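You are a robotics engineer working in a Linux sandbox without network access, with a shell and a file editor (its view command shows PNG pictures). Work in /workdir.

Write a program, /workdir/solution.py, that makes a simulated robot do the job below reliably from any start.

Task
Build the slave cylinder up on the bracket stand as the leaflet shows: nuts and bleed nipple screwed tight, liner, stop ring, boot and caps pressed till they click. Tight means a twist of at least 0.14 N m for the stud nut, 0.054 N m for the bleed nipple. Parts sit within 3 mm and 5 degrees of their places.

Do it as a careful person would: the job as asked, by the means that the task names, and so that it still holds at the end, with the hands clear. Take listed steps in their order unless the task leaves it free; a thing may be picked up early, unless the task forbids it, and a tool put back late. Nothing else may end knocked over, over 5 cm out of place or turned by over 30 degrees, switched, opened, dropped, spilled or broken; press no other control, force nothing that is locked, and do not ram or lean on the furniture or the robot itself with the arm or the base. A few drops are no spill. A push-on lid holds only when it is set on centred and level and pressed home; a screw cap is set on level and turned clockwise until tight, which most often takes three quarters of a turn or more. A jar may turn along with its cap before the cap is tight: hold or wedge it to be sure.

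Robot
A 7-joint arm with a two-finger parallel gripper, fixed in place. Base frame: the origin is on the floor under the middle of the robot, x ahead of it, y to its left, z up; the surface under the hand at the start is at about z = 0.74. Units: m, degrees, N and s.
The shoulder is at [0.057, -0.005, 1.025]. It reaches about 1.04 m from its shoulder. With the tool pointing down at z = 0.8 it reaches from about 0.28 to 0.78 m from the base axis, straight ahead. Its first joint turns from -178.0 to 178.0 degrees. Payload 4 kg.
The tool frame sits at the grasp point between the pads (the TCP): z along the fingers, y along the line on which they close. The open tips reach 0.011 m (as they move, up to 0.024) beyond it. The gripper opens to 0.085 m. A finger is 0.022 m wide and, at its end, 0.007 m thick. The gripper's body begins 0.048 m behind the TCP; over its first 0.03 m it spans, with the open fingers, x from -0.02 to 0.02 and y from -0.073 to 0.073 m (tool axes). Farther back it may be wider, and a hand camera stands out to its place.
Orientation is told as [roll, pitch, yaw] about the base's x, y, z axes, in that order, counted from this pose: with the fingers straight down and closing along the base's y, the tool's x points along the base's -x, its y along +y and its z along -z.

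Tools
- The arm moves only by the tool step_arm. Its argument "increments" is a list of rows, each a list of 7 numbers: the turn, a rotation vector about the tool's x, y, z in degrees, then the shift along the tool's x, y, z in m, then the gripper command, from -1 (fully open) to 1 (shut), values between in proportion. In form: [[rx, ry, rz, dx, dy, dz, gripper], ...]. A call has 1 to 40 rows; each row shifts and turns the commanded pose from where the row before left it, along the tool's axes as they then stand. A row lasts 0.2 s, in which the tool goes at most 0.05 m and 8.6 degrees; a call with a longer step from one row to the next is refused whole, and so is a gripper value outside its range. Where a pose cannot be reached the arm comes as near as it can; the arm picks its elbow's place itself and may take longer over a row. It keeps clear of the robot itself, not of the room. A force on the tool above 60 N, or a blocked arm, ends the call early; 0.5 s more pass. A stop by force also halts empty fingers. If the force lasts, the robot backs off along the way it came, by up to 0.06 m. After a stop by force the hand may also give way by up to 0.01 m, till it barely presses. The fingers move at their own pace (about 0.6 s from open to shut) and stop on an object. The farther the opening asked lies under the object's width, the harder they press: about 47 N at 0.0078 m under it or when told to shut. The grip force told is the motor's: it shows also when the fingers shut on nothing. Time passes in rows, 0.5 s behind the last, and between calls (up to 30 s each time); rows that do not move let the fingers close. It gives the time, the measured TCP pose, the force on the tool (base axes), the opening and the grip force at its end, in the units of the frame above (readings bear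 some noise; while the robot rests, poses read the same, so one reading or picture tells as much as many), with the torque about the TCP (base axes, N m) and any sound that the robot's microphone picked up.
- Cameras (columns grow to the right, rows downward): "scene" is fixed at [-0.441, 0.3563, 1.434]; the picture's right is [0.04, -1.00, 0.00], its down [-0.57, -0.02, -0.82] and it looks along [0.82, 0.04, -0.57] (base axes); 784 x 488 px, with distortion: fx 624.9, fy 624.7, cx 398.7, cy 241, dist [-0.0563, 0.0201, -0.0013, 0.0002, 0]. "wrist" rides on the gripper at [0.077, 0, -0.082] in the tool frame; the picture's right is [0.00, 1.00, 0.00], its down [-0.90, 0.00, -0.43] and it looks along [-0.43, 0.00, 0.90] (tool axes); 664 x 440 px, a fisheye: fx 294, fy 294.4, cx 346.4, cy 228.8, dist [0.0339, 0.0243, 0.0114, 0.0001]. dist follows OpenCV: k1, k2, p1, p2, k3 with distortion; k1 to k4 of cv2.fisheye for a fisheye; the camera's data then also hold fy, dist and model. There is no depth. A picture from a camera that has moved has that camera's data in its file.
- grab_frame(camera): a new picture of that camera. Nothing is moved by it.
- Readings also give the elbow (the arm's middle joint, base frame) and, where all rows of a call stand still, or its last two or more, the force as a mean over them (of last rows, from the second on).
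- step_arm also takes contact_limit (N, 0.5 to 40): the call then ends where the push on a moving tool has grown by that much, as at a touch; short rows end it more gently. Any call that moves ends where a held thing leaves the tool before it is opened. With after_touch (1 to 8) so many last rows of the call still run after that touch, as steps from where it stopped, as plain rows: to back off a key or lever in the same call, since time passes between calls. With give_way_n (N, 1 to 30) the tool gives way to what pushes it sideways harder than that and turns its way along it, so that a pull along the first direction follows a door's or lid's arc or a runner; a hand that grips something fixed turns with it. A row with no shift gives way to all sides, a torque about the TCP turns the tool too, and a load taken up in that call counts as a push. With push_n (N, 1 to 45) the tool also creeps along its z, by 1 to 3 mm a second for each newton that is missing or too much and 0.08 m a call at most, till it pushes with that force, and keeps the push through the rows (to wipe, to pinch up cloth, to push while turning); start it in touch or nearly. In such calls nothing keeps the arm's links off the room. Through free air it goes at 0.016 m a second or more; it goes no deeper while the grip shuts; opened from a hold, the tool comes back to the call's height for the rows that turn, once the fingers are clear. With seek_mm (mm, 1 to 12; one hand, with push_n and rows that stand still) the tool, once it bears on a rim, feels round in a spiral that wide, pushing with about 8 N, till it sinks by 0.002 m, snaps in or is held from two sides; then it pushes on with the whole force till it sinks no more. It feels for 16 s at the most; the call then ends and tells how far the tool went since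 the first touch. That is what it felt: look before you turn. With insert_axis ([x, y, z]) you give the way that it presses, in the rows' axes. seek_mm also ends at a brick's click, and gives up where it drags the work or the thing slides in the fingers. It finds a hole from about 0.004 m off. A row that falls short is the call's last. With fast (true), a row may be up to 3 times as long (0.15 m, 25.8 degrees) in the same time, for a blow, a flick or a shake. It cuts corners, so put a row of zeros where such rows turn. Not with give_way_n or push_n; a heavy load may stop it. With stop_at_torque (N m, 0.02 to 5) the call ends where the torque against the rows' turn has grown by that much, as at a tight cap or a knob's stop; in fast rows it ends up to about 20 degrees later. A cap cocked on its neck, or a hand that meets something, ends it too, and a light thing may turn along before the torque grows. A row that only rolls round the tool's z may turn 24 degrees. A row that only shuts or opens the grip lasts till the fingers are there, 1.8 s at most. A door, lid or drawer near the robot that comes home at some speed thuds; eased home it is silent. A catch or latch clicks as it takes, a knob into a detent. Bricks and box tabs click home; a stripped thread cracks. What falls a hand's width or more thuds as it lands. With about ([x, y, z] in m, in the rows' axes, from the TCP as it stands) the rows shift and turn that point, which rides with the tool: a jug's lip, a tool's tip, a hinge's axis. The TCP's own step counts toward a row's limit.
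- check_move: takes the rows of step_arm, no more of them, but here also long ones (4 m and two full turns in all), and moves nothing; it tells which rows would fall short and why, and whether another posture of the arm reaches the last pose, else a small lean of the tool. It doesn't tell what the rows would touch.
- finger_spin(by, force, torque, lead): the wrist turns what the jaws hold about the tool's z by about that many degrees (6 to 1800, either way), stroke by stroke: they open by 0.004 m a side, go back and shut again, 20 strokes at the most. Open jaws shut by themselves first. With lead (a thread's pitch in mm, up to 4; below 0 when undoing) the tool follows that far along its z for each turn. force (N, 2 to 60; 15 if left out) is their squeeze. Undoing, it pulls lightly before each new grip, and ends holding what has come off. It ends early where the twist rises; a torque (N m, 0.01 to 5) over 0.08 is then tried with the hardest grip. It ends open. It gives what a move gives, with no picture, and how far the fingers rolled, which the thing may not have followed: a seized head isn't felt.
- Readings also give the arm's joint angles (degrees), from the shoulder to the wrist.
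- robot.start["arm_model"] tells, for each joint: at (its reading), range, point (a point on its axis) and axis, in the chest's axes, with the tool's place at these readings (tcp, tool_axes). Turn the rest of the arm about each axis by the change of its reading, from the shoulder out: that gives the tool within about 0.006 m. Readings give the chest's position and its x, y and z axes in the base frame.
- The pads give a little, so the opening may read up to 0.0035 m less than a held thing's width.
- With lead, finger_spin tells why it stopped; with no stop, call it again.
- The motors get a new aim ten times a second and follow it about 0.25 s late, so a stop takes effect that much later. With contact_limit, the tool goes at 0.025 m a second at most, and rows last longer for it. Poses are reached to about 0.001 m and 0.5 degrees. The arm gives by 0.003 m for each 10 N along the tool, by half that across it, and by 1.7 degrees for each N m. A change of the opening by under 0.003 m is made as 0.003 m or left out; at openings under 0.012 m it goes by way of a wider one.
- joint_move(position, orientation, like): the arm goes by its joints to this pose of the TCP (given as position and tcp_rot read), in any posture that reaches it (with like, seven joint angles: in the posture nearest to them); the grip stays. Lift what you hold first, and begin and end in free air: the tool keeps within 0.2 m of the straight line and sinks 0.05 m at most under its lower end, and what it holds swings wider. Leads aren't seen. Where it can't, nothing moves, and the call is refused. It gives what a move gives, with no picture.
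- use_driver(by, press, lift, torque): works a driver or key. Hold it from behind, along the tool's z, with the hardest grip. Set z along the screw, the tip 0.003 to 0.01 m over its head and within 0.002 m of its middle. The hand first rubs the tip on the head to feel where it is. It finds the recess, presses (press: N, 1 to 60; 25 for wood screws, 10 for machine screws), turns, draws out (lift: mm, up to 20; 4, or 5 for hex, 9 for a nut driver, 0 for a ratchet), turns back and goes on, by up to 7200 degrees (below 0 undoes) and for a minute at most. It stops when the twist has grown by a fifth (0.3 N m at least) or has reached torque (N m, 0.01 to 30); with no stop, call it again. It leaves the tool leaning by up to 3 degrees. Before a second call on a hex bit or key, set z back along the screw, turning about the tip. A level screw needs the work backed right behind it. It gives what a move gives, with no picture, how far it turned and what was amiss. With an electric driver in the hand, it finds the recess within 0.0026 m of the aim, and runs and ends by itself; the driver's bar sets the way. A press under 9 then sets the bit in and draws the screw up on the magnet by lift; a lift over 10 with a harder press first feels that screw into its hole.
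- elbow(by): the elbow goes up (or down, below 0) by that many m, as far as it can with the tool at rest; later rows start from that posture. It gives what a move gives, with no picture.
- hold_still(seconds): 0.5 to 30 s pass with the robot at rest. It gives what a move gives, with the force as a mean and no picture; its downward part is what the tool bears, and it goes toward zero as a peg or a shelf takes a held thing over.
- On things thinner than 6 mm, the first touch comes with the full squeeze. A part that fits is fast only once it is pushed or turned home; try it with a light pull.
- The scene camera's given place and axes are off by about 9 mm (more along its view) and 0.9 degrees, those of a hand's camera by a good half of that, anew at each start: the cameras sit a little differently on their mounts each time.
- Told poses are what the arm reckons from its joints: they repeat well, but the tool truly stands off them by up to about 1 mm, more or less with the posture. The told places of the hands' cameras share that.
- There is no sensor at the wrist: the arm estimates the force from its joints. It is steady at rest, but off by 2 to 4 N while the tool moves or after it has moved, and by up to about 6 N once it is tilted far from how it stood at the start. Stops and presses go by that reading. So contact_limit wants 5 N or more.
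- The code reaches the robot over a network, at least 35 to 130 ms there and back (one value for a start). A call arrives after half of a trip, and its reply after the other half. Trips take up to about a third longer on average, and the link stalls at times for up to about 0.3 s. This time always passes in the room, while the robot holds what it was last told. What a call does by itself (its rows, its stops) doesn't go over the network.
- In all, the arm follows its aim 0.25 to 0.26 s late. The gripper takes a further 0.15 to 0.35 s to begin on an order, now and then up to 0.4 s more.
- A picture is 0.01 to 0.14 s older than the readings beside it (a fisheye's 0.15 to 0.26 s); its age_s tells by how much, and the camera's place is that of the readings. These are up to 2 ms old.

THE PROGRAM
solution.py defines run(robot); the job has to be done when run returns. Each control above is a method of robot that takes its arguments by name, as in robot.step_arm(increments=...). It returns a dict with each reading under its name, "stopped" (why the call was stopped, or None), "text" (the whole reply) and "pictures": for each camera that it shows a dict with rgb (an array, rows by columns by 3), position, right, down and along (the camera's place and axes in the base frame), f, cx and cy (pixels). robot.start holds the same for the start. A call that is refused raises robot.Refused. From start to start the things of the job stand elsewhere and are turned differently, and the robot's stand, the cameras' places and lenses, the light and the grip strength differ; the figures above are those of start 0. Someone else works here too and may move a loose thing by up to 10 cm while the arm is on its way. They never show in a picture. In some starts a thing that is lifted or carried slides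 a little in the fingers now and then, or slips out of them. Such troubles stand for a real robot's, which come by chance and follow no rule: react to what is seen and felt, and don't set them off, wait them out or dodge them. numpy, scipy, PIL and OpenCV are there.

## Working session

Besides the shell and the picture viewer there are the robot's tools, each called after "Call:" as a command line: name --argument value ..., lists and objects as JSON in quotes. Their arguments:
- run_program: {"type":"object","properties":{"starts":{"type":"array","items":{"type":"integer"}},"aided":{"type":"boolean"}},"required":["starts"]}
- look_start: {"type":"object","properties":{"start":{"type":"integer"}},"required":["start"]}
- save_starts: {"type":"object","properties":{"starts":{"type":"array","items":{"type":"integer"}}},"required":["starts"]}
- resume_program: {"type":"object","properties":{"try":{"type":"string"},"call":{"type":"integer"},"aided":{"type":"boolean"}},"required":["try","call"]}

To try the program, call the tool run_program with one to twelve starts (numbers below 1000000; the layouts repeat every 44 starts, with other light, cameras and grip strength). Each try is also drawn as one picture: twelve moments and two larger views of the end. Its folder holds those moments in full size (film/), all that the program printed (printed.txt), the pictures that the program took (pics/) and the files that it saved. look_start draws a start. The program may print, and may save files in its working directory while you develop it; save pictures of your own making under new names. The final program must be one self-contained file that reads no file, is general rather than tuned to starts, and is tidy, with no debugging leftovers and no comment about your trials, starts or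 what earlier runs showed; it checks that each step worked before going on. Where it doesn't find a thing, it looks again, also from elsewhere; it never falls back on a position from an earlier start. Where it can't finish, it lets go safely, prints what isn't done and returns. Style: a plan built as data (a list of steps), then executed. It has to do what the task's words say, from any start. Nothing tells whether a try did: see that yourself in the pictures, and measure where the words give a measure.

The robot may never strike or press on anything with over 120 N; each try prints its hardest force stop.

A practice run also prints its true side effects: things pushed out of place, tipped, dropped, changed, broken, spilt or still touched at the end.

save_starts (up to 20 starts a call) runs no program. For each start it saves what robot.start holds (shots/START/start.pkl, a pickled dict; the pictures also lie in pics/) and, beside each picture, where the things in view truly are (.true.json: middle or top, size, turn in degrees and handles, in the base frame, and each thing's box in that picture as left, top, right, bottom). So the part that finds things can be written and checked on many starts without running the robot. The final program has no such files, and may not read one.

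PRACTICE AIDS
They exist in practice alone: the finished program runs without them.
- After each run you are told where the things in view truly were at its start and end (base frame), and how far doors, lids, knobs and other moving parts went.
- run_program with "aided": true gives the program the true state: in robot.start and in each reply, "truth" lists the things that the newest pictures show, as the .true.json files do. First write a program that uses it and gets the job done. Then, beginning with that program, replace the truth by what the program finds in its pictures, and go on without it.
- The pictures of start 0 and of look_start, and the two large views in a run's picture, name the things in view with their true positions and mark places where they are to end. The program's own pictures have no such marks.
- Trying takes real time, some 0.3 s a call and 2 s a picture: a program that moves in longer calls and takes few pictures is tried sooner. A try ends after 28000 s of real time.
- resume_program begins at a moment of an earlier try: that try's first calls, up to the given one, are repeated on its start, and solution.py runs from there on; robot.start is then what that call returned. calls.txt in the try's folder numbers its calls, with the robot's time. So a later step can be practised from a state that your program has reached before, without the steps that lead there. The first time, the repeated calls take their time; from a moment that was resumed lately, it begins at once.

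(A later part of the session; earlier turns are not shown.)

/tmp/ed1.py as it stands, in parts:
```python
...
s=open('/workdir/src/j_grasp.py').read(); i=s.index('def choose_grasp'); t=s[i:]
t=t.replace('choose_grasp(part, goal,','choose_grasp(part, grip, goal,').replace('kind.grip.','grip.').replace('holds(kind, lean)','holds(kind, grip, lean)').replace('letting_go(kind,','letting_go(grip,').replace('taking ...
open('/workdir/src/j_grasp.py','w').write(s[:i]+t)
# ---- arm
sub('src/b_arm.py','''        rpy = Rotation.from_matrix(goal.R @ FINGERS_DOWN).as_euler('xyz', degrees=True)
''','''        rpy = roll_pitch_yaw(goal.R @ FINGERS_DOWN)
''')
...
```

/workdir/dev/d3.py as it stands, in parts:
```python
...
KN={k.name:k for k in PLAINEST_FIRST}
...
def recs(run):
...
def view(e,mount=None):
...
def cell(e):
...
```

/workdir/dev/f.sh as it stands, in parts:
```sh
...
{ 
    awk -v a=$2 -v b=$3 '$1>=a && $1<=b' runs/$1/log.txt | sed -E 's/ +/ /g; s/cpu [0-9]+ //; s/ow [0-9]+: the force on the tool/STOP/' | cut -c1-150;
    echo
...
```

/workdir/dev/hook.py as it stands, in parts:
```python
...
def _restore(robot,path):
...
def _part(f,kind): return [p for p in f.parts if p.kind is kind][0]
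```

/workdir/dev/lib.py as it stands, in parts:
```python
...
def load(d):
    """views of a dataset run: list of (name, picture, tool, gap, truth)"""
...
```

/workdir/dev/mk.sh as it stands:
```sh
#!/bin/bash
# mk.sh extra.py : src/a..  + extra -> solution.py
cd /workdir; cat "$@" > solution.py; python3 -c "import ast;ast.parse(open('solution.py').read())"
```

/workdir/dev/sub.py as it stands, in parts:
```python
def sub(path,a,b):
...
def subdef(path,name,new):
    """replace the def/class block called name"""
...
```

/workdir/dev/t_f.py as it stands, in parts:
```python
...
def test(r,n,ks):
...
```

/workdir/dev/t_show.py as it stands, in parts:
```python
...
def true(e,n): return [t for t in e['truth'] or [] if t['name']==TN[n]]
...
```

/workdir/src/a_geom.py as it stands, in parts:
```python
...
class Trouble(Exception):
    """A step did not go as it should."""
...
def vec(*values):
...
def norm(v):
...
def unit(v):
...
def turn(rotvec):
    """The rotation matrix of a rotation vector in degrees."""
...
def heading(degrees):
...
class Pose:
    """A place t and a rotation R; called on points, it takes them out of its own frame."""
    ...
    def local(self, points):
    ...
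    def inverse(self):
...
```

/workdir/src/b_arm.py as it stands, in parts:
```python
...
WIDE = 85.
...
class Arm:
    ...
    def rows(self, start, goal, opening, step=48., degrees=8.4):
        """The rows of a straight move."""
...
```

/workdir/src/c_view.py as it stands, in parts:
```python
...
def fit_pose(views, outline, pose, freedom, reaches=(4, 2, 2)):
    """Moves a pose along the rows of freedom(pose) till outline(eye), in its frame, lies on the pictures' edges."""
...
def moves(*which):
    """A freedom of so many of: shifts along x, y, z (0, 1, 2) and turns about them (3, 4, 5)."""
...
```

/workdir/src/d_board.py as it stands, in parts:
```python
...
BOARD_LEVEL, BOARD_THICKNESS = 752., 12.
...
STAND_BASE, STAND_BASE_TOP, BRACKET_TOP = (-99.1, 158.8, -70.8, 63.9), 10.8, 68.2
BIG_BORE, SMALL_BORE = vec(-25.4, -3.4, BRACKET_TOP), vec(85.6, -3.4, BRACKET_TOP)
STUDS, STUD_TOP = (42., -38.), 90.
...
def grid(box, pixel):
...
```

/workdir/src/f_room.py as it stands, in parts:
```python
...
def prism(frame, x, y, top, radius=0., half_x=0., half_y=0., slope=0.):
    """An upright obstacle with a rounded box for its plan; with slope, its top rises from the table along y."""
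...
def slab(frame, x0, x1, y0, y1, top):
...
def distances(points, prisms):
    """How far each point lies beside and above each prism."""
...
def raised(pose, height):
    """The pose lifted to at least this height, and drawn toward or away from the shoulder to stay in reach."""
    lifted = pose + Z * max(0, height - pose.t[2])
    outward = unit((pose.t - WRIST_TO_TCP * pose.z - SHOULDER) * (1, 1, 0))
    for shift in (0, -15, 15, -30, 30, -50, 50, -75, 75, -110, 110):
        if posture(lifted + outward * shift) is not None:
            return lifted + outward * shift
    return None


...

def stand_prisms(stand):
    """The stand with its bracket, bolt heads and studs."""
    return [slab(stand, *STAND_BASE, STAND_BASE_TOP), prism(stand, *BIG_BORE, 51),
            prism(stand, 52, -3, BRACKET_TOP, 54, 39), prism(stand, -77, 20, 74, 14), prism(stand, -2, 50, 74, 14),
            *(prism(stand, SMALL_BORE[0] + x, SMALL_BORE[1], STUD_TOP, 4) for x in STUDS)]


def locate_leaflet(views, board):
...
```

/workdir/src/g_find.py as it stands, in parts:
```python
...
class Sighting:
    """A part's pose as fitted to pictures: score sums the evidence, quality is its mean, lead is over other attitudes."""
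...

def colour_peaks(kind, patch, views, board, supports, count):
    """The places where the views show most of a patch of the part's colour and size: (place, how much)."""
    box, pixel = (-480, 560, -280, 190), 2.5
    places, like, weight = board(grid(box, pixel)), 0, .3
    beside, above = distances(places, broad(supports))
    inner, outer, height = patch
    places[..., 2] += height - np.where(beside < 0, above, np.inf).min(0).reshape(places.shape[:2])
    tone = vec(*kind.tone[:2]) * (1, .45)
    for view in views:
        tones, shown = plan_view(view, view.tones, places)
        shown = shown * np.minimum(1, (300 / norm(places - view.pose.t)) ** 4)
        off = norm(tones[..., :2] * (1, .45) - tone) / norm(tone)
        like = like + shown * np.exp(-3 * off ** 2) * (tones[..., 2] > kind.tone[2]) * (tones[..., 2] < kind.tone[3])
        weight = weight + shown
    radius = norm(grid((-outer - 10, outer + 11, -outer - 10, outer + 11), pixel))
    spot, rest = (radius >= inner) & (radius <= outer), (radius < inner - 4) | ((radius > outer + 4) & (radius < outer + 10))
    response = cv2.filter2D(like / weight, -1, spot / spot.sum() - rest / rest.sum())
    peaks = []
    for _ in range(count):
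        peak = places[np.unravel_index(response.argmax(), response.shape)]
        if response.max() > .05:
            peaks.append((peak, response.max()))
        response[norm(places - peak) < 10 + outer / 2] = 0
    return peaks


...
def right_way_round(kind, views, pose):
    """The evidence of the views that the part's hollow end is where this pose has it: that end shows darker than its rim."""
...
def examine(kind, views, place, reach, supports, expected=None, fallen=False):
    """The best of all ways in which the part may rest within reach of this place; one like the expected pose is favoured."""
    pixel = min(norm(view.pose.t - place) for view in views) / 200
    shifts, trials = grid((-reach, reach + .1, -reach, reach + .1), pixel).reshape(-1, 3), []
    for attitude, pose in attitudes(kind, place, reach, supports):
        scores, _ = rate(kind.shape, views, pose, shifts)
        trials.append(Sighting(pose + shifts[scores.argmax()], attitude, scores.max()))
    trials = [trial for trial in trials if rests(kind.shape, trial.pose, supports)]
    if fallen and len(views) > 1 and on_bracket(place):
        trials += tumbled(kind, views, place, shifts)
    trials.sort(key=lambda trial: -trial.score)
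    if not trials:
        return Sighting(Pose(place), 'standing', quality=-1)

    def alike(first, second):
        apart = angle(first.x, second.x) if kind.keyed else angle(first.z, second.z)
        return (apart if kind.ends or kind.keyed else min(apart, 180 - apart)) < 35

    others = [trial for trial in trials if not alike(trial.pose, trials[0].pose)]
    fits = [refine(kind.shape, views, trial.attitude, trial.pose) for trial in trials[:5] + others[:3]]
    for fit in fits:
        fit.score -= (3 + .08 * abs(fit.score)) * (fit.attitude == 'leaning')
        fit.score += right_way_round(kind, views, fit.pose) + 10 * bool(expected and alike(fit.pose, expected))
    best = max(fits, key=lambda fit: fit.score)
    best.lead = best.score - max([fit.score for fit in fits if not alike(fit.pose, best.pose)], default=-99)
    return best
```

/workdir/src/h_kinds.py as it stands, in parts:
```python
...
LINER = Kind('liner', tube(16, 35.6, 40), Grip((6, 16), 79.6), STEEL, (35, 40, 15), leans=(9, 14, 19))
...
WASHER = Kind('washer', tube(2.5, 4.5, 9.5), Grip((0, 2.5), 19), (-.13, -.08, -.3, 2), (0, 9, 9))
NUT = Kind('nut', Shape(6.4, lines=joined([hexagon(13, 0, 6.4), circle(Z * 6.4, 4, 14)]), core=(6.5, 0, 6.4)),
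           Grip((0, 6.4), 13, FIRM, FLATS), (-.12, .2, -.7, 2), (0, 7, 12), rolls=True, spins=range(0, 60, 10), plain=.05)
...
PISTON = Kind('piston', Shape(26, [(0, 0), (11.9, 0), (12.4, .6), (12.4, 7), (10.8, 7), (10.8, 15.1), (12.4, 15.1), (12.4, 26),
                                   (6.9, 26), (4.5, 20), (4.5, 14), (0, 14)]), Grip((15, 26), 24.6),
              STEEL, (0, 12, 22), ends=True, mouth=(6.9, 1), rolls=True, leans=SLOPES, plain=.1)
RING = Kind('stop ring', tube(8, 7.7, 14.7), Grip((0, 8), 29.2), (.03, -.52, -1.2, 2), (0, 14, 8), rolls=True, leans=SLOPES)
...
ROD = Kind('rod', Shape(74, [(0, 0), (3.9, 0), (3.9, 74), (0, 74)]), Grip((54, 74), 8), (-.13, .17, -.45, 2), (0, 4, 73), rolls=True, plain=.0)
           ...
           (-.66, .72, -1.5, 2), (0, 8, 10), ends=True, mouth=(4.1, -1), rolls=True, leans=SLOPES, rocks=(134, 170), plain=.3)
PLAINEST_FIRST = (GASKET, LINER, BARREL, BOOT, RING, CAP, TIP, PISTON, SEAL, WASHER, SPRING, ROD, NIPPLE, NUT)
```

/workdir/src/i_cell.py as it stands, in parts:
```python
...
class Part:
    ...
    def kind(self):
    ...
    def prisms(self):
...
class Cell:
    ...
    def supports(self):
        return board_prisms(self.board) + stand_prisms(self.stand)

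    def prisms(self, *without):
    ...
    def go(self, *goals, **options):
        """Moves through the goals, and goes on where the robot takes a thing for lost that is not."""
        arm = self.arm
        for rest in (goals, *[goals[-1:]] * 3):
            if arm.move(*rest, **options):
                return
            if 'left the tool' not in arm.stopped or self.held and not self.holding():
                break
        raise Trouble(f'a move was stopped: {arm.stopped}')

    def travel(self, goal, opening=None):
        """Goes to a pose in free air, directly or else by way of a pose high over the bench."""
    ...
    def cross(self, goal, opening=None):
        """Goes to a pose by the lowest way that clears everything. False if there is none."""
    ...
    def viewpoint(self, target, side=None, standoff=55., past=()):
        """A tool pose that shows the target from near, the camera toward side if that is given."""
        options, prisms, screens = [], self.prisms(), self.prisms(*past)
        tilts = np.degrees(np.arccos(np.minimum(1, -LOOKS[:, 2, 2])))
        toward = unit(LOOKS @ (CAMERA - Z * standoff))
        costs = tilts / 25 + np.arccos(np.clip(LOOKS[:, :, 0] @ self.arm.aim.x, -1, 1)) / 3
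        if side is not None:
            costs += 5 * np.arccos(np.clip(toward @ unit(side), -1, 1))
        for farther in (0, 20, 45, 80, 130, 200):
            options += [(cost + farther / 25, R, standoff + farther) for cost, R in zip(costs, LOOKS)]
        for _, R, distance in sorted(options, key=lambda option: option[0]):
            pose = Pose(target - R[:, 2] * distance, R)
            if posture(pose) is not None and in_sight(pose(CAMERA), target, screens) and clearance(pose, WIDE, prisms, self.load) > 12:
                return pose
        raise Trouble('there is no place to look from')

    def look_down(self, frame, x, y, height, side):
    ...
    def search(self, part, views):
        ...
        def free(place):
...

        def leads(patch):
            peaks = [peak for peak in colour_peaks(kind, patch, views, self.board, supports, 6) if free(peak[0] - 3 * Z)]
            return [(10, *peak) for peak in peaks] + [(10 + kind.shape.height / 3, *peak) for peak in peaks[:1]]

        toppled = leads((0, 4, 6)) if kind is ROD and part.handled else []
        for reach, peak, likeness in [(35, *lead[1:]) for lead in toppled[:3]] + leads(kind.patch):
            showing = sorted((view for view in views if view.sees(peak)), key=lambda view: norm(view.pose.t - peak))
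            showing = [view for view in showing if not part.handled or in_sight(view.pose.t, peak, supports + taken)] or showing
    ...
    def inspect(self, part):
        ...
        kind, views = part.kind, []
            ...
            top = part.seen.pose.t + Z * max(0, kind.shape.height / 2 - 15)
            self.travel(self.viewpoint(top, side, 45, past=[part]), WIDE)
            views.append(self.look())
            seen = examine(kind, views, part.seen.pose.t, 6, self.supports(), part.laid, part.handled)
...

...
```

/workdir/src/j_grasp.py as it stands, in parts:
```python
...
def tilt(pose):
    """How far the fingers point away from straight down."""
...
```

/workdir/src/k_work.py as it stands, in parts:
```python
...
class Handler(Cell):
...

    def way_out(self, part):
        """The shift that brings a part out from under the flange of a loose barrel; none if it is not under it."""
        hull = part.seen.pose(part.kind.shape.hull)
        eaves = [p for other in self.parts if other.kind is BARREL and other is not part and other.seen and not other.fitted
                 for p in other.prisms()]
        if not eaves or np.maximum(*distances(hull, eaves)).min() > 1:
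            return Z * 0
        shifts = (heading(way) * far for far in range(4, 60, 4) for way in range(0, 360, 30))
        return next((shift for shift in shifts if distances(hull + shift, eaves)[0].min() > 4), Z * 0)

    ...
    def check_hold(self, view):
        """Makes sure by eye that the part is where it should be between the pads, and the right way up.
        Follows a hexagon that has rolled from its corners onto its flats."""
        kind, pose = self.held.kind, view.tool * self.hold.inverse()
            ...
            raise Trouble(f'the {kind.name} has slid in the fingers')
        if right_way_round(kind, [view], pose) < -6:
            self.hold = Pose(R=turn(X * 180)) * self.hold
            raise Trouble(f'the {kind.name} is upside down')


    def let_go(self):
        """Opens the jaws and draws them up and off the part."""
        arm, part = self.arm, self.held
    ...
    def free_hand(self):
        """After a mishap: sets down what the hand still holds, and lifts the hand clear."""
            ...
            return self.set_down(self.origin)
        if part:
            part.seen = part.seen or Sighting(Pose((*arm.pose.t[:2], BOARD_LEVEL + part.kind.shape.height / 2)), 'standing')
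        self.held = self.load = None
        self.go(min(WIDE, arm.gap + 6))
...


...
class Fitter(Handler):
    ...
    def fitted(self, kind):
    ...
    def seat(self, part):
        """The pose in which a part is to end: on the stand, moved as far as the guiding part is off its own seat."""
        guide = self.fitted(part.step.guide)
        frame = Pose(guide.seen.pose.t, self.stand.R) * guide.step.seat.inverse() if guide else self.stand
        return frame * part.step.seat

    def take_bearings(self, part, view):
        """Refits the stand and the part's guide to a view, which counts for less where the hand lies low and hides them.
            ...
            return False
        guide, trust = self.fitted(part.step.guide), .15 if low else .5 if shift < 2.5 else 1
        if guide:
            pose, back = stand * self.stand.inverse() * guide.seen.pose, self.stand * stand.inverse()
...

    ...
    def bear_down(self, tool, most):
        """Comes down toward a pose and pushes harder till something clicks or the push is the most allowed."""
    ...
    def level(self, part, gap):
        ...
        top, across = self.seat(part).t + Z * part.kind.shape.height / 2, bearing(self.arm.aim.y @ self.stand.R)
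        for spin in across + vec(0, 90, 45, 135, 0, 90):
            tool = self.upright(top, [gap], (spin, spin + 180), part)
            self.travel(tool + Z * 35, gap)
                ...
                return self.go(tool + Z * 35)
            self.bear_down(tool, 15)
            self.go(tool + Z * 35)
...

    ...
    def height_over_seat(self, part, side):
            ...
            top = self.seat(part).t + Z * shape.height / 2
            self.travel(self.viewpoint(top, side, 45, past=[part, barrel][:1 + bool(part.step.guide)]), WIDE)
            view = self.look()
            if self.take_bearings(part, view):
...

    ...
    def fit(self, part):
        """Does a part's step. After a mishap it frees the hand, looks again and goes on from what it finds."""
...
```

```bash
cd /workdir/runs; for r in 050_start* 045_start*; do echo -n "$r "; grep -A7 -E "take_bearings liner" $r/log.txt | head -8 | grep -E "take_bearings|work_in|set_in|lower" | sed -E 's/ +/ /g; s/^ ?[0-9]+ [0-9]+ //; s/cpu.*//; s/take_bearings liner True stand .* INHAND/IH/; s/ow [0-9]+: the force on the tool/STOP/; s/tilt [0-9]+ gap//' | awk 'NR==1{printf "%s | ",$0} /work_in/{printf "%s | ",$0} /set_in/{f=1} f&&/lower/{printf "%s %s",$2,$3; exit}' | cut -c1-170; echo; done | grep -v '^$'
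```

```text
050_start16 IH [ 1.4 -0.5 0.1] tilt 0/0  | work_in short 1.6 of 1.9 tip [-27.2 -3.6 70.4]  79.2 sq 43 F [ 0.3 -0.7 1. ] STOP  | short 19.1
050_start18 IH [ 0.9 -0.1 1.1] tilt 0/0  | work_in short -0.4 of 1.9 tip [-25.7 -3.4 68.4]  79.2 sq 46 F [-1.9 -2.6 -1.5]  | short 4.6
050_start19 IH [1.3 0.5 0.5] tilt 0/0  | work_in short -0.4 of 1.9 tip [-25.9 -3.4 68.4]  79.2 sq 43 F [ 0.2 0.8 -2.7]  | short 4.3
050_start21 IH [-0. -0.5 0.8] tilt 0/0  | work_in short -0.1 of 1.9 tip [-25.3 -3.5 68.6]  78.8 sq 50 F [-1.1 0.5 -0.8]  | short 3.9
050_start23 IH [ 0.7 0.2 -0.5] tilt 0/0  | work_in short 0.4 of 1.9 tip [-27.3 -2.8 69.1]  79.1 sq 40 F [0.5 0.3 2. ] ow 5: it sank and bears agai  | short 15.3
050_start25 IH [-0.8 -0. 0.5] tilt 0/0  | work_in short -0.0 of 1.9 tip [-25.3 -3.1 68.8]  79.2 sq 44 F [0.5 1.3 0.3]  | short 4.9
050_start29 IH [-0.4 0.2 -0.3] tilt 0/0  | work_in short 0.6 of 2.0 tip [-25.6 -3.6 71.4]  79.2 sq 62 F [-1.5 -0.9 0.5]  | short 4.4
050_start30 IH [ 2.1 -0. 0.3] tilt 0/0  | work_in short 0.9 of 1.9 tip [-26.9 -3.5 69.7]  79.2 sq 44 F [-2.3 2.7 0. ]  | short 16.2
050_start34 IH [0.9 0.1 0. ] tilt 0/0  | work_in short 0.2 of 1.9 tip [-26. -3.3 69. ]  79.2 sq 45 F [-0.7 0.3 1.9]  | short 5.4
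050_start35 IH [ 2.3 -0.2 0.1] tilt 0/0  | work_in short 0.9 of 1.9 tip [-27.5 -3.5 69.7]  79.2 sq 35 F [1. 2.1 1.8] ow 5: it sank and bears agai  | short 19.7
050_start41 IH [1. 0.3 0.3] tilt 0/0  | work_in short 1.6 of 1.9 tip [-27.6 -3.3 70.4]  79.3 sq 41 F [-1.6 2.3 0.2] STOP  | short 19.0
050_start42 IH [1.2 0.9 0.8] tilt 0/0  | work_in short -0.3 of 1.9 tip [-26.9 -3.6 68.7]  79.7 sq 49 F [-1. 2.1 1.2] ow 5: it sank and bears agai  | short 16.6
045_start0 IH [ 0.8 0.3 -0.3] tilt 0/0  | work_in short 0.0 tip [-26.1 -3.3 68.2]  79.2 sq 46 F [-0.5 1.7 0.2]  | short 3.8
045_start11 IH [0.5 0.1 0.2] tilt 0/0  | work_in short 0.0 tip [-25.8 -3. 69. ]  79.2 sq 52 F [-1.2 0. 0.1]  | short 5.5
045_start13 IH [0.9 0.1 0.6] tilt 0/0  | work_in short 0.5 tip [-26.9 -3.4 69.3]  79.2 sq 46 F [ 1.2 -0.4 1. ] ow 5: it sank and bears agai  | short 15.1
045_start14 IH [ 0.1 -0. 0.4] tilt 0/0  | work_in short 0.0 tip [-25.5 -3.8 68.6]  79.2 sq 58 F [ 0.1 0.5 -0.8]  | short 3.9
045_start15 IH [ 0.6 -0.6 -0.6] tilt 0/0  | work_in short -0.5 tip [-26.9 -4.8 68.5]  79.6 sq 37 F [-2.7 1.3 6.2]  | short 15.7
045_start2 IH [-0.5 0.2 -0.4] tilt 0/0  | work_in short 0.0 tip [-25. -3.4 70. ]  79.2 sq 42 F [ 1.4 -0.9 -1.8]  | short 4.2
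045_start22 IH [0.4 0.3 0.2] tilt 0/0  | work_in short 0.0 tip [-25.6 -3.1 69.3]  79.7 sq 49 F [-2.3 0.5 0.7]  | short 5.6
045_start31 IH [ 1.3 0.2 -0.2] tilt 0/0  | work_in short -1.1 tip [-26.7 -3.8 67.7]  79.2 sq 46 F [2. 3.1 4.3]  | short 4.1
045_start38 IH [ 0.4 -0.1 -0.4] tilt 0/0  | work_in short 0.0 tip [-25.3 -2.9 68.7]  78.9 sq 48 F [ 0.6 0.4 -1.5]  | short 4.7
045_start5 IH [ 0.9 -0.1 0.5] tilt 0/0  | work_in short 0.0 tip [-25.6 -3. 68.2]  79.0 sq 63 F [ 1.1 -0.9 -2.4]  | short 3.9
045_start7 IH [-0.4 0.1 0.2] tilt 0/0  | work_in short 0.0 tip [-27.3 -3. 69.8]  79.0 sq 46 F [-1.7 3.1 6.1]  | short 17.4
045_start8 IH [ 0.9 -0.1 -0.7] tilt 0/0  | work_in short 0.0 tip [-25.5 -3.2 68.1]  79.0 sq 54 F [-1. -1.3 0.3]  | short 4.4
```

```bash
cd /workdir/dev; cat > t_l.py <<'E'
from t_show import *
name=sys.argv[1]; kind=KN[name]; rows=[]
for r in sorted(glob.glob('/workdir/runs/050_start*')+glob.glob('/workdir/runs/045_start*')):
    r=os.path.basename(r); E=recs(r)
    ks=[k for k,e in enumerate(E) if e['name']=='set_in '+name and e['state']['hold']]
    if not ks: continue
    k=ks[0]; e=E[k]; v=view(e); c=cell(e); part=[p for p in c.parts if p.kind is kind and not p.fitted][0]
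    c.find_stand=lambda:None
    st=[t for t in e['truth'] if t['name']=='bracket stand']; tl=true(e,name)
    if not st or not tl: continue
    TS=Pose(vec(*st[0]['centre'])*1000,c.stand.R); hold=Pose(*e['state']['hold'][1:]); pose=v.tool*hold.inverse()
    T=min((vec(*t['centre'])*1000 for t in tl),key=lambda t:norm(t-pose.t))
    s0=c.stand; s1=fit_pose([v], c.mounted_edges, c.stand, moves(0, 1, 5), (6, 3, 2, 2))
    c.take_bearings(part,v)
    tr=TS.local(T)[:2]
    p1=fit_pose([v],kind.shape.outline,pose,moves(0,1),(4,2,2))
    p2=fit_pose([v],kind.shape.outline,pose,moves(0,1,2),(4,2,2))
    p3=fit_pose([v],kind.shape.outline,pose,lambda p:np.array([[*v.tool.x,0,0,0]]),(4,2,2))
    rows.append((r,[tr-s.local(p.t)[:2] for s,p in ((c.stand,pose),(s0,pose),(s1,pose),(s1,p1),(s1,p2),(s1,p3),(c.stand,p1),(c.stand,p3))],v.tool.x@c.stand.R,p2.t[2]-pose.t[2]))
A=np.array([r[1] for r in rows]); off=np.array([float(x) for x in os.environ['OFF'].split(',')]) if 'OFF' in os.environ else np.median(A[:,3],0); A-=off
print('offset',off)
for (r,_,x,dz),a in zip(rows,A): print(r,'toolx',x[:2].round(1),*(str(b.round(1)) for b in a[[0,3,4,5]]),round(dz,1))
print('now, old stand, view stand, +fit xy, +fit xyz, +fit x, blend+xy, blend+x'); print(A.mean(0).T); print(A.std(0).T)
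E
python t_l.py liner
```

```text
offset [-29.26   3.56]
045_start13 toolx [1.  0.3] [-0.4 -0.8] [-0.2 -0.2] [-0.1 -0.2] [-0.2 -0.5] -0.2
045_start14 toolx [1.  0.3] [-1.2 -0. ] [-0.5  0.1] [-0.4  0.1] [-0.6  0.1] -0.2
045_start15 toolx [1.  0.3] [0.4 0.3] [0.1 0.5] [-0.   0.4] [0.1 0.3] 0.1
045_start31 toolx [1.  0.3] [ 1.3 -0. ] [ 0.4 -0.1] [ 0.2 -0.2] [ 0.6 -0.9] 0.3
045_start7 toolx [1.  0.3] [ 0.3 -1.5] [ 0.3 -1. ] [ 0.4 -1. ] [ 0.5 -1.5] -0.3
050_start16 toolx [1.  0.3] [ 0.7 -0. ] [0.1 0.6] [0.  0.5] [ 0.5 -0. ] 0.1
050_start21 toolx [1.  0.3] [-0.4  0.1] [-0.7  0.3] [-0.5  0.4] [-0.6  0. ] -0.3
050_start25 toolx [1.  0.3] [-0.7 -1.2] [-0.1 -0.8] [ 0.  -0.8] [-0. -1.] -0.1
now, old stand, view stand, +fit xy, +fit xyz, +fit x, blend+xy, blend+x
[[-0.   -0.04  0.03 -0.1  -0.06  0.03 -0.13  0.  ]
 [-0.39 -0.36 -0.43 -0.1  -0.09 -0.43 -0.06 -0.39]]
[[0.77 1.   0.59 0.35 0.27 0.45 0.59 0.66]
 [0.62 0.73 0.64 0.54 0.53 0.6  0.6  0.57]]
```

```bash
cd /workdir/dev; cat > t_l.py <<'E'
from t_show import *
import collections
D=collections.defaultdict(list)
for r in sorted(glob.glob('/workdir/runs/050_start*')+glob.glob('/workdir/runs/045_start*')):
  r=os.path.basename(r); E=recs(r)
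  for k,e in enumerate(E):
    if not(e['name'].startswith('set_in ') and e['state']['hold']): continue
    name=e['name'][7:]; kind=KN[name]
    v=view(e); c=cell(e); part=[p for p in c.parts if p.kind is kind and not p.fitted][0]
    c.find_stand=lambda:None
    ref='bracket stand' if name in('gasket','liner','barrel') else 'cylinder barrel'
    st=[t for j in (k,k-1,k-2,k+1,k-3) if j<len(E) for t in E[j]['truth'] if t['name']==ref]; tl=true(e,name)
    if not st or not tl: continue
    TS=Pose(vec(*st[0]['centre'])*1000,c.stand.R); hold=Pose(*e['state']['hold'][1:]); pose=v.tool*hold.inverse()
    T=min((vec(*t['centre'])*1000 for t in tl),key=lambda t:norm(t-pose.t))
    if norm(T-pose.t)>5: continue
    s0=c.stand; s1=fit_pose([v], c.mounted_edges, c.stand, moves(0, 1, 5), (6, 3, 2, 2))
    if not c.take_bearings(part,v): continue
    now=c.seat(part)*part.step.seat.inverse()
    tr=TS.local(T)[:2]
    p1=fit_pose([v],kind.shape.outline,pose,moves(0,1),(4,2,2))
    p2=fit_pose([v],kind.shape.outline,pose,moves(0,1,2),(4,2,2))
    p3=fit_pose([v],kind.shape.outline,pose,lambda p:np.array([[*unit(np.cross(Z,v.tool.y)),0,0,0]]),(4,2,2))
    D[name].append((r,tilt(v.tool),[tr-s.local(p.t)[:2] for s,p in ((now,pose),(s1,pose),(s1,p1),(s1,p2),(s1,p3),(now,p1),(now,p2),(now,p3))]))
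pickle.dump(dict(D),open('/tmp/rel.pkl','wb'))
off={}
print('now, view stand, +fit xy, +fit xyz, +fit x, blend+xy, blend+xyz, blend+x')
for grp in (('liner',),('gasket',),('barrel',),[n for n in D if n not in('gasket','liner','barrel')]):
    o=np.median([a[0] for n in grp for _,_,a in D[n]],0); print('offset',o)
    for n in grp:
        for low in (0,1):
            A=np.array([a for _,t,a in D[n] if (t>35)==low])
            if len(A): A=A-o; print('%-12s %d n=%d'%(n,low,len(A)),'rms',np.sqrt((A**2).sum(2).mean(0)),'max',norm(A).max(0).round(1))
E
python t_l.py
```

```text
now, view stand, +fit xy, +fit xyz, +fit x, blend+xy, blend+xyz, blend+x
offset [-29.3    3.52]
liner        0 n=8 rms [1.06 0.96 0.65 0.6  0.85 0.85 0.75 0.94] max [1.5 1.6 1.  1.  1.6 1.2 1.  1.5]
offset [-27.11   2.83]
gasket       0 n=7 rms [0.88 0.98 0.97 1.07 0.9  0.86 0.93 0.81] max [1.6 1.6 1.7 1.8 1.6 1.5 1.5 1.5]
offset [-27.68   6.92]
barrel       0 n=4 rms [0.76 0.8  0.7  0.65 0.81 0.83 0.84 0.84] max [1.  1.  1.  0.8 1.2 1.2 1.1 1.2]
offset [-87.44  -0.28]
washer       0 n=46 rms [0.88 0.89 0.7  0.8  0.78 0.76 0.81 0.82] max [1.9 1.8 1.8 2.1 1.7 1.7 2.5 1.7]
nut          0 n=46 rms [0.85 0.87 0.74 1.34 0.83 0.8  1.28 0.78] max [1.5 1.7 1.6 2.8 1.8 1.8 2.6 1.7]
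spring       0 n=20 rms [1.01 1.09 1.03 1.47 1.11 0.99 1.47 1.04] max [1.7 1.9 2.1 3.5 2.1 1.8 3.5 1.8]
spring       1 n=2 rms [0.74 1.19 1.61 1.54 1.63 1.04 0.95 1.05] max [0.9 1.7 2.2 1.9 2.3 1.4 1.1 1.5]
cup seal     0 n=23 rms [0.93 0.95 1.23 2.13 0.97 1.29 2.22 1.04] max [2.2 2.1 1.9 3.4 1.6 2.1 3.4 1.8]
piston       0 n=16 rms [0.69 0.72 0.69 0.71 0.69 0.59 0.6  0.59] max [1.3 1.3 1.1 1.2 1.4 1.1 1.1 0.9]
piston       1 n=6 rms [0.82 0.63 0.67 0.6  0.68 0.87 0.78 0.76] max [1.3 0.9 1.5 1.  1.4 1.6 1.2 1.2]
stop ring    0 n=20 rms [1.15 0.99 0.96 0.8  1.   1.08 0.96 1.14] max [2.1 2.1 2.  1.5 2.  2.3 1.6 2.3]
stop ring    1 n=1 rms [1.29 1.09 0.25 0.22 0.36 0.45 0.42 0.53] max [1.3 1.1 0.3 0.2 0.4 0.5 0.4 0.5]
bleed nipple 0 n=2 rms [0.36 0.73 0.35 2.04 0.48 0.49 2.08 0.5 ] max [0.5 1.  0.5 2.9 0.6 0.5 2.8 0.6]
bleed nipple 1 n=19 rms [1.95 2.36 2.39 2.96 2.43 1.97 2.52 1.95] max [3.2 4.  4.  4.9 4.1 3.6 4.8 3.7]
red cap      0 n=16 rms [0.91 1.06 1.11 1.06 1.22 1.05 1.17 1.17] max [1.6 1.6 2.  1.8 2.1 1.8 1.8 1.9]
red cap      1 n=4 rms [1.23 1.27 1.06 0.98 1.07 1.49 1.66 1.4 ] max [1.8 1.9 1.3 1.1 1.3 2.3 2.  2.2]
rod          0 n=19 rms [1.29 1.3  1.07 1.33 0.98 0.97 1.23 0.89] max [2.2 2.1 1.9 2.4 1.6 1.8 2.3 1.6]
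boot         0 n=18 rms [1.61 0.83 1.2  1.28 1.2  1.67 2.14 1.67] max [3.6 2.1 3.2 2.4 3.2 3.8 3.6 3.6]
blue tip     0 n=16 rms [0.88 0.97 1.21 1.71 1.07 1.18 1.69 1.08] max [1.4 1.6 2.2 3.  1.9 2.2 2.9 1.8]
blue tip     1 n=3 rms [1.17 1.37 1.77 2.14 1.94 1.94 2.25 2.09] max [1.7 1.7 2.5 3.4 2.9 3.  3.8 3.3]
```

```bash
cd /workdir/runs; grep -H TROUBLE 050_start*/log.txt | grep -v "no place to look" | sed -E 's/ +/ /g; s/log.txt: ?([0-9]+) [0-9]+ TROUBLE/\1/; s/a move was stopped: //; s/; the commanded pose is now the measured one//; s/F \[.*pic/pic/' | cut -c1-190; cd ../dev; ./G 050_start16 "TROUBLE set_in piston" 24 0 150;  ./G 050_start29 "tb nut" 30 0 150 | grep -B6 -A12 TROUBLE
```

```text
050_start16/145 level liner the liner lies askew | tip [-24.7 -2.6 102.2] tilt 1 gap 62.8 sq 0 pic 13 ['[-24. -2.7 98.2] 0 -115.0']
050_start16/313 set_in nut stopped in row 1: the held thing left the tool | tip [-265.2 -121.7 34.3] tilt 0 gap 4.0 sq 0 pic 31 ['[127.1 -3.1 82.2] 0 -113.0', '[-265.9 -121. 11.2] 0 -45.0']
050_start16/385 set_in cup seal the held thing left the tool | tip [192.7 -35.8 124.8] tilt 0 gap 19.2 sq 0 pic 39 ['[ 368.9 -164.4 5.2] 0 -51.0']
050_start16/435 take piston the piston is not gripped | tip [397.8 55.8 14. ] tilt 0 gap 15.2 sq 0 pic 49 ['[397.9 56.1 13.2] 0 -159.0']
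050_start25/95 set_in barrel stopped in row 3: the held thing left the tool | tip [-185.3 -80.3 197.8] tilt 0 gap 28.3 sq 0 pic 16 ['[-183.7 -77.1 41.1] 0 -45.0']
050_start25/360 set_in stop ring the held thing left the tool | tip [129.1 2.4 123.8] tilt 0 gap 20.7 sq 0 pic 55 ['[427.2 -75.6 4.1] 0 46.0']
050_start25/374 fit stop ring the stop ring could not be fitted | tip [136.5 1.2 164.9] tilt 1 gap 62.9 sq 0 pic 55 ['[427.2 -75.6 4.1] 0 46.0']
050_start29/88 press liner the liner does not click | tip [-26. -3. 88.5] tilt 0 gap 63.9 sq 0 pic 13 ['[-25.1 -3.1 98. ] 0 54.0']
050_start29/202 set_in nut the nut does not go in | tip [120.1 -1.6 92.4] tilt 1 gap 3.9 sq 0 pic 30 ['[126.5 -4.4 106. ] 0 75.0', '[-266.5 -119.3 11. ] 0 -45.0']
050_start30/195 set_in nut the held thing left the tool | tip [-293.5 -107.6 121.8] tilt 0 gap 3.6 sq 0 pic 31 ['[-313.7 -122.5 10.8] 0 -45.0', '[128.4 -2.8 81.8] 0 -115.0']
050_start41/139 level liner the liner lies askew | tip [-24.8 -3.7 103. ] tilt 0 gap 64.0 sq 0 pic 13 ['[-24.8 -3.3 98.1] 0 -115.0']
050_start42/272 take cup seal stopped in row 3: the held thing left the tool | tip [309.6 109.6 15.4] tilt 13 gap 19.7 sq 0 pic 39 ['[308.8 101.8 -0.5] 55 -154.0']
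196 tb nut True m 0.39 seat [-0. 0. 0.] INHAND [0.9 0. 2.1] tilt 0/0 p30
199 lower short 3.9 tip [127.8 -3.7 89.9] tilt 0 gap 13.2 sq 52 F [0.8 -1.4 -0.4] STOP p30
200 ! step_arm stopped in row 5: the held thing left the tool; the commanded pose is now the measured one None
202 work_in short 6.3 of 3.2 tip [120.1 -1.6 92.4] tilt 1 gap 3.9 sq 0 F [2.2 0.4 5.9] p30
202 TROUBLE set_in nut the nut does not go in | tip [120.1 -1.6 92.4] tilt 1 gap 3.9 sq 0 F [2.2 0.4 5.9] p30 ['[126.5 -4.4 106.] 0 75.0', '[-266.5 -1
208 lower short 0.0 tip [127.4 -3.1 81.] tilt 0 gap 34.8 sq 0 F [0.5 0.3 0.1] p30
214 lower short 0.0 tip [127.4 -3.6 99.9] tilt 0 gap 35.1 sq 0 F [1.7 0. 0.8] p30
216 straighten nut True p30
219 lower short 0.0 tip [127.5 -3.5 81.2] tilt 0 gap 19.2 sq 0 F [1.6 0.1 -1.1] p30
233 ! finger_spin the twist at the wrist rose to the torque asked for None
234 screw nut tip [127.1 -4.3 105.5] tilt 0 gap 19.2 sq 0 F [2.1 -0.3 0.] p30
238 inspect nut True standing [-266.9 -120.8 10.9] tilt 0 q 0.77 lead 21 err [1.3 0.7 0.1] 0 p31
238 grasp_for nut skew0 cost 1.8 tilt 0->0 open 25 drop 6.0 p31
244 lower short 0.0 tip [-265.8 -117.1 9.6] tilt 0 gap 25.2 sq 0 F [0.4 -0.6 0.] p32
250 tb nut True m 0.43 seat [0. 0. 0.] INHAND [-0.2 0. 1.9] tilt 0/0 p33
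253 lower short 3.1 tip [44.8 -5.2 89.1] tilt 0 gap 12.9 sq 48 F [-0.9 0.5 0.6] STOP p33
253 work_in short 3.1 of 3.2 tip [44.8 -5.2 89.1] tilt 0 gap 12.9 sq 48 F [-0.9 0.5 0.6] STOP p33
```

```bash
cd /workdir && cp -r src /tmp/src_bak6 && cat > /tmp/e6.py <<'E'
import sys; sys.path.insert(0,'/workdir/dev')
from sub import *
K='src/k_work.py'; I='src/i_cell.py'; H='src/h_kinds.py'
sub(I,'''        """A tool pose that shows the target from near, the camera toward side if that is given."""''','''        """A tool pose that shows the target from near, the camera toward side if that is given; None if it is hidden."""''')
sub(I,"        raise Trouble('there is no place to look from')\n","        return None\n")
sub(I,'''            self.travel(self.viewpoint(top, side, 45, past=[part]), WIDE)
            views.append''','''            pose = self.viewpoint(top, side, 45, past=[part])
            if pose is None:
                return False
            self.travel(pose, WIDE)
            views.append''')
sub(K,'''            self.travel(self.viewpoint(top, side, 45, past=[part, barrel][:1 + bool(part.step.guide)]), WIDE)
''','''            pose = self.viewpoint(top, side, 45, past=[part, barrel][:1 + bool(part.step.guide)])
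            if pose is None:
                raise Trouble(f'the seat of the {part.kind.name} is hidden')
            self.travel(pose, WIDE)
''')
subdef(K,'way_out','''    def way_out(self, part):
        """The shift that brings a part out from under the bracket or the flange of a barrel; none if it is not under them."""
        hull = part.seen.pose(part.kind.shape.hull)
        eaves = [p for p in self.prisms(part) if hull[:, 2].max() + 5 < p[2] < BOARD_LEVEL + 110]
        if np.maximum(*distances(hull, eaves)).min() > 1:
            return Z * 0
        shifts = (heading(way) * far for far in range(4, 60, 4) for way in range(0, 360, 30))
        return next((shift for shift in shifts if distances(hull + shift, eaves)[0].min() > 4), Z * 0)
''')
sub(K,"        if np.maximum(*distances(hull, eaves)).min() > 1:","        if not eaves or np.maximum(*distances(hull, eaves)).min() > 1:")
sub(K,'''        if part:
            part.seen = part.seen or Sighting(Pose((*arm.pose.t[:2], BOARD_LEVEL + part.kind.shape.height / 2)), 'standing')
''','''        if part and not part.seen:
            beside, above = distances(arm.pose.t, self.supports())
            part.seen = Sighting(Pose(arm.pose.t + Z * (part.kind.shape.height / 2 - above[beside < 0].min())), 'standing')
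''')
sub(K,'''        if right_way_round(kind, [view], pose) < -6:
            self.hold = Pose(R=turn(X * 180)) * self.hold
            raise Trouble(f'the {kind.name} is upside down')

''','''        if right_way_round(kind, [view], pose) < -6:
            self.hold = Pose(R=turn(X * 180)) * self.hold
            raise Trouble(f'the {kind.name} is upside down')
        if kind in CRISP and tilt(view.tool) < 35:
            shift = fit_pose([view], kind.shape.outline, pose, moves(0, 1)).t - pose.t
            self.hold = (pose + shift * min(1, 2 / max(norm(shift), 1))).inverse() * view.tool
''')
sub(K,"Follows a hexagon that has rolled from its corners onto its flats.","Follows a hexagon that has rolled from its corners onto its flats, and a part with crisp edges that is a little off.")
sub(K,"        guide, trust = self.fitted(part.step.guide), .15 if low else .5 if shift < 2.5 else 1\n",
 "        guide = self.fitted(part.step.guide)\n        trust = .15 if low else 1 if shift > 2.5 or self.held and part.kind in CRISP else .5\n")
sub(H,"PLAINEST_FIRST =","CRISP = (LINER, WASHER, NUT, PISTON, RING, ROD)\nPLAINEST_FIRST =")
sub(K,"        for spin in across + vec(0, 90, 45, 135, 0, 90):\n","        for spin, force in zip(across + vec(90, 0, 90, 45, 135, 90), (15, 15, 25, 25, 25, 32)):\n")
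sub(K,"self.bear_down(tool, 15)","self.bear_down(tool, force)")
E
cd runs; for r in 050_start23 050_start30 050_start35 050_start42 045_start13 045_start15 045_start7; do echo -n "$r: "; awk '/set_in liner/{f=1} f&&/ lower /{printf "%s ",$5} /level liner/{print ""; exit}' $r/log.txt; done
```

```text
050_start23: 15.3 11.2 4.9 
050_start30: 16.2 12.2 3.8 
050_start35: 19.7 15.7 14.0 10.0 16.8 12.7 4.5 
050_start42: 16.6 12.7 4.5 
045_start13: 15.1 11.0 3.5 
045_start15: 15.7 11.2 3.6 
045_start7: 17.4 13.6 14.3 10.1 16.6 12.6 16.6 12.5 17.1 13.2 12.0 8.0 
```

```bash
cd /workdir && sed -i 's/zip(across + vec(90, 0, 90, 45, 135, 90), (15, 15, 25, 25, 25, 32))/zip(across + vec(0, 0, 90, 45, 135, 0), (15, 28, 20, 25, 25, 32))/' /tmp/e6.py && python /tmp/e6.py && cat > exp/res.py <<'E'

def run(robot):
    import glob
    here=vec(*robot.start['position'])*1000
    def gap(f):
        d=_pk.load(open(f,'rb')); return norm(d['aim'][0]-here)
    f=RESUME; c=_restore(robot,f); c.arm.aim=c.arm.pose
    try:
        for part in [p for p in c.parts if not p.fitted][:COUNT]: c.fit(part)
    except Trouble as e: print('Stopped',e)
    print([p.kind.name for p in c.parts if not p.fitted])
E
ls runs/050_start25/*.pkl | xargs -n1 basename | tr '\n' ' '; grep -n -B12 "TROUBLE set_in stop ring" runs/050_start25/log.txt | cut -c1-150 | head -8
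```

```text
data.pkl state0021.pkl state0041.pkl state0084.pkl state0117.pkl state0136.pkl state0158.pkl state0198.pkl state0237.pkl state0275.pkl state0296.pkl state0349.pkl 141- 346    924 lower  short 0.0 tip [85.8 -3.3 94.9] tilt 0 gap 0.0 sq 32 F [-0.4 -0.7  0.4]   cpu 0 pic 52
142- 346    924 bear_down  tip [85.8 -3.3 94.9] tilt 0 gap 0.0 sq 32 F [-0.4 -0.7  0.4]   cpu 0 pic 52
143- 347    925 push  False short -0.7 F [-1.7  1.1  0.3] cpu 0 pic 52
144- 347    925 sink piston tip [ 85.9  -3.7 133.7] tilt 0 gap 0.0 sq 32 F [-1.7  1.1  0.3]   cpu 0 pic 52
145- 349    927 take_bearings piston True stand [0.3 0.6 0. ] match 0.52 seat [-0.  0.  0.]  cpu 0 pic 53
146- 349    927 height_over_seat piston dz 0 q 0.42 true [0.1 0.4 0.5] 0 cpu 0 pic 53
147- 349    927 fit piston  cpu 9 pic 53
148- 352    932 inspect stop ring True standing [426.5 -76.7   4. ] tilt 0 q 0.96 lead 97 err [1.2 0.2 0.1] 0 cpu 0 pic 54
```

```bash
cd /workdir && cat > exp/ring.py <<'E'

def run(robot):
    c=_restore(robot,'/workdir/runs/050_start25/state0349.pkl'); c.arm.aim=c.arm.pose; c.arm.opening=c.arm.gap
    part=_part(c,RING); c.held,c.grip,c.hold,part.seen,part.handled=part,RING.grip,Pose(),None,True
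    c.free_hand()
    try: c.fit(part)
    except Trouble as e: print('Stopped',e)
E
dev/mk.sh src/*.py dev/hook.py exp/ring.py
```

```text
(no output)
```

Call:
resume_program --try "050_start25" --call 360 --aided true

```text
start 25: the program ran to its end; ended at 1370 s after 188 calls; force stops 0; side effects: none; picture: runs/051_start25/film.png
truly, at the start (base frame, m): flange gasket middle [0.27, 0.628, 0.761], turned -45.0 degrees; cylinder barrel middle [0.276, 0.464, 0.793], turned -45.0 degrees; thick washer middle [0.191, 0.566, 0.761], turned -45.0 degrees; thick washer middle [0.226, 0.53, 0.761], turned -45.0 degrees; return spring middle [0.546, 0.078, 0.769], turned 6.0 degrees; cup seal middle [0.622, 0.175, 0.757], turned 138.0 degrees; cylinder piston middle [0.77, 0.258, 0.752], turned 131.0 degrees; clutch rod middle [0.742, 0.17, 0.789], turned -45.0 degrees; steel liner middle [0.35, 0.541, 0.76], turned -45.0 degrees; stud nut middle [0.152, 0.527, 0.763], turned -45.0 degrees; stud nut middle [0.187, 0.491, 0.763], turned -45.0 degrees; brass stop ring middle [0.708, 0.032, 0.756], turned 46.0 degrees; bleed nipple middle [0.644, 0.127, 0.758], turned 108.0 degrees; red dust cap middle [0.687, 0.276, 0.758], turned -136.0 degrees; rubber boot middle [0.626, 0.017, 0.77], turned 98.0 degrees; blue rod tip middle [0.757, 0.146, 0.76], turned 40.0 degrees
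truly, at the end (base frame, m): flange gasket middle [0.521, 0.324, 0.821], turned -45.0 degrees; cylinder barrel middle [0.523, 0.327, 0.81], turned -45.0 degrees; thick washer middle [0.548, 0.296, 0.83], turned -111.0 degrees; thick washer middle [0.491, 0.353, 0.83], turned -110.0 degrees; cylinder piston middle [0.519, 0.326, 0.832], turned -24.0 degrees; clutch rod middle [0.743, 0.17, 0.789], turned -45.0 degrees; steel liner middle [0.44, 0.405, 0.812], turned -115.0 degrees; stud nut middle [0.548, 0.296, 0.834], turned -119.0 degrees; stud nut middle [0.492, 0.353, 0.834], turned -118.0 degrees; brass stop ring middle [0.569, 0.284, 0.766], turned 67.0 degrees; bleed nipple middle [0.644, 0.127, 0.758], turned 108.0 degrees; red dust cap middle [0.687, 0.276, 0.758], turned -136.0 degrees; rubber boot middle [0.627, 0.017, 0.77], turned 99.0 degrees; blue rod tip middle [0.757, 0.146, 0.76], turned 41.0 degrees; bracket stand middle [0.479, 0.366, 0.797], turned -45.0 degrees; slave cylinder job board middle [0.435, 0.322, 0.758], turned -45.0 degrees
Mishap: the stop ring is not to be seen.
Mishap: the stop ring is not to be seen.
Stopped the stop ring could not be fitted
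```

```bash
cd /workdir/dev; ./G 051_start25 "." 40 0 170
```

```text
357 inspect stop ring False standing [129.1 2.5 72.2] tilt 0 q 0.00 lead 0 err [15.3 -14.8 -58.1] 0 p1
367 find stop ring None leaning [-170.1 -69.7 10.] tilt 25 q 0.29 lead 12 err [277.2 -176.5 4.1] 0 p4
374 inspect stop ring False leaning [-170.1 -69.7 10.] tilt 25 q 0.29 lead 12 err [277.2 -176.5 4.1] 0 p6
425 TROUBLE find stop ring the stop ring is not to be seen | tip [390.7 8.6 139.5] tilt 0 gap 85.1 sq 0 F [-0.9 -0.5 0.9] p23 ['[150.4 3. 14.1] 0 67.0']
445 find stop ring None leaning [166.2 -4. 13.] tilt 65 q 0.13 lead 9 err [-6.2 16.1 1.1] 0 p29
452 inspect stop ring False leaning [166.2 -4. 13.] tilt 65 q 0.13 lead 9 err [-6.2 16.1 1.1] 0 p31
479 find stop ring None leaning [169.2 28.8 16.] tilt 64 q 0.15 lead 6 err [-31.6 -4.9 -1.9] 0 p40
486 inspect stop ring False leaning [169.2 28.8 16.] tilt 64 q 0.15 lead 6 err [-31.6 -4.9 -1.9] 0 p42
537 TROUBLE find stop ring the stop ring is not to be seen | tip [391.1 8.5 139.5] tilt 0 gap 85.1 sq 0 F [-1.1 -1.5 0.5] p59 ['[150.4 3. 14.1] 0 67.0']
537 TROUBLE fit stop ring the stop ring could not be fitted | tip [391.1 8.5 139.5] tilt 0 gap 85.1 sq 0 F [-1.1 -1.5 0.5] p59 ['[150.4 3. 14.1] 0 67.0']
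```

```bash
cd /workdir && cat > /tmp/e7.py <<'E'
import sys; sys.path.insert(0,'/workdir/dev')
from sub import *
K='src/k_work.py'; I='src/i_cell.py'; H='src/h_kinds.py'; F='src/f_room.py'; G='src/g_find.py'
subdef(F,'stand_prisms','''def stand_prisms(stand):
    """The stand with its bracket, bolt heads and studs."""
    rounds = ((*BIG_BORE[:2], 51), (28, -3, 57), (62, -6, 52), (86, -8, 44), (106, -2, 31), (124, -3, 21.5))
    return [slab(stand, *STAND_BASE, STAND_BASE_TOP), *(prism(stand, x, y, BRACKET_TOP, radius) for x, y, radius in rounds),
            prism(stand, -77, 20, 74, 14), prism(stand, -2, 50, 74, 14),
            *(prism(stand, SMALL_BORE[0] + x, SMALL_BORE[1], STUD_TOP, 4) for x in STUDS)]
''')
sub(G,'''def colour_peaks(''','''def beneath(supports, height):
    """The supports without those that stand far above this height: a part may lie under them."""
    return [p for p in supports if p[2] < height + 30]


def colour_peaks(''')
sub(G,'''    shifts, trials = grid((-reach, reach + .1, -reach, reach + .1), pixel).reshape(-1, 3), []
''','''    shifts, trials = grid((-reach, reach + .1, -reach, reach + .1), pixel).reshape(-1, 3), []
    supports = beneath(supports, place[2]) if fallen else supports
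''')
sub(I,'''        def leads(patch):
            peaks = [peak for peak in colour_peaks(kind, patch, views, self.board, supports, 6) if free(peak[0] - 3 * Z)]
''','''        def leads(patch):
            peaks = colour_peaks(kind, patch, views, self.board, supports, 6)
            if part.handled:
                low = colour_peaks(kind, patch, views, self.board, beneath(supports, BOARD_LEVEL), 6)
                peaks += [peak for peak in low if all(norm(peak[0] - other[0]) > 4 for other in peaks)]
            peaks = sorted((peak for peak in peaks if free(peak[0] - 3 * Z)), key=lambda peak: -peak[1])[:7]
''')
E
python /tmp/e7.py; cd dev; cat > t_f3.py <<'E'
from t_f import *
for ks in ([2,3,4],range(7,10),range(10,16),range(16,24)):
    c,part,s=test('051_start25','stop ring',list(ks))
    if s and norm(c.stand.local(s.pose.t)-(150,3,14))<5: good=c,part,s
E
python t_f3.py; python t_show.py "051_start25:stop ring:0"
```

```text
051_start25 stop ring true [150.37   2.97  14.12] 0 dist [224, 230, 238]
  peaks [(array([152.,   2.,  19.]), np.float64(0.34)), (array([315., -54.,   8.]), np.float64(0.11)), (array([167.,   3.,   8.]), np.float64(0.1)), (array([160.,  20.,   8.]), np.float64(0.08)), (array([-168.,  -64.,    8.]), np.float64(0.07)), (array([135.,   2.,  76.]), np.float64(0.06))]
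  -> ('standing', array([151.2,   2.6,  15.1]), 0, np.float64(0.79), 154) 1 s
051_start25 stop ring true [150.37   2.97  14.12] 0 dist [335, 388, 458]
  peaks [(array([-235., -174.,    8.]), np.float64(0.09))]
  -> None 1 s
051_start25 stop ring true [150.37   2.97  14.12] 0 dist [526, 462, 256, 328, 438, 397]
  peaks [(array([155.,   5.,  19.]), np.float64(0.3)), (array([167.,  10.,   8.]), np.float64(0.14)), (array([315., -54.,   8.]), np.float64(0.12)), (array([157.,  22.,  19.]), np.float64(0.07)), (array([-235., -171.,    8.]), np.float64(0.06))]
  -> ('standing', array([151.4,   2.9,  15.1]), 0, np.float64(0.7), 142) 1 s
051_start25 stop ring true [150.37   2.97  14.12] 0 dist [556, 345, 386, 260, 338, 268, 354, 334]
  peaks [(array([152.,   2.,  19.]), np.float64(0.35)), (array([167.,  13.,   8.]), np.float64(0.12)), (array([315., -54.,   8.]), np.float64(0.11)), (array([140., -10.,  19.]), np.float64(0.08)), (array([160., -10.,   8.]), np.float64(0.07)), (array([-232., -174.,    8.]), np.float64(0.06))]
  -> ('standing', array([151.6,   2.9,  15.1]), 0, np.float64(0.84), 219) 1 s
051_start25:stop ring:0 60 [(139, 41), (139, 30), (158, 31), (166, 42), (195, 0), (206, 1), (224, 2), (225, 45), (226, 34), (229, 33)] [150.37   2.97  14.12] (0, 67.0)
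```

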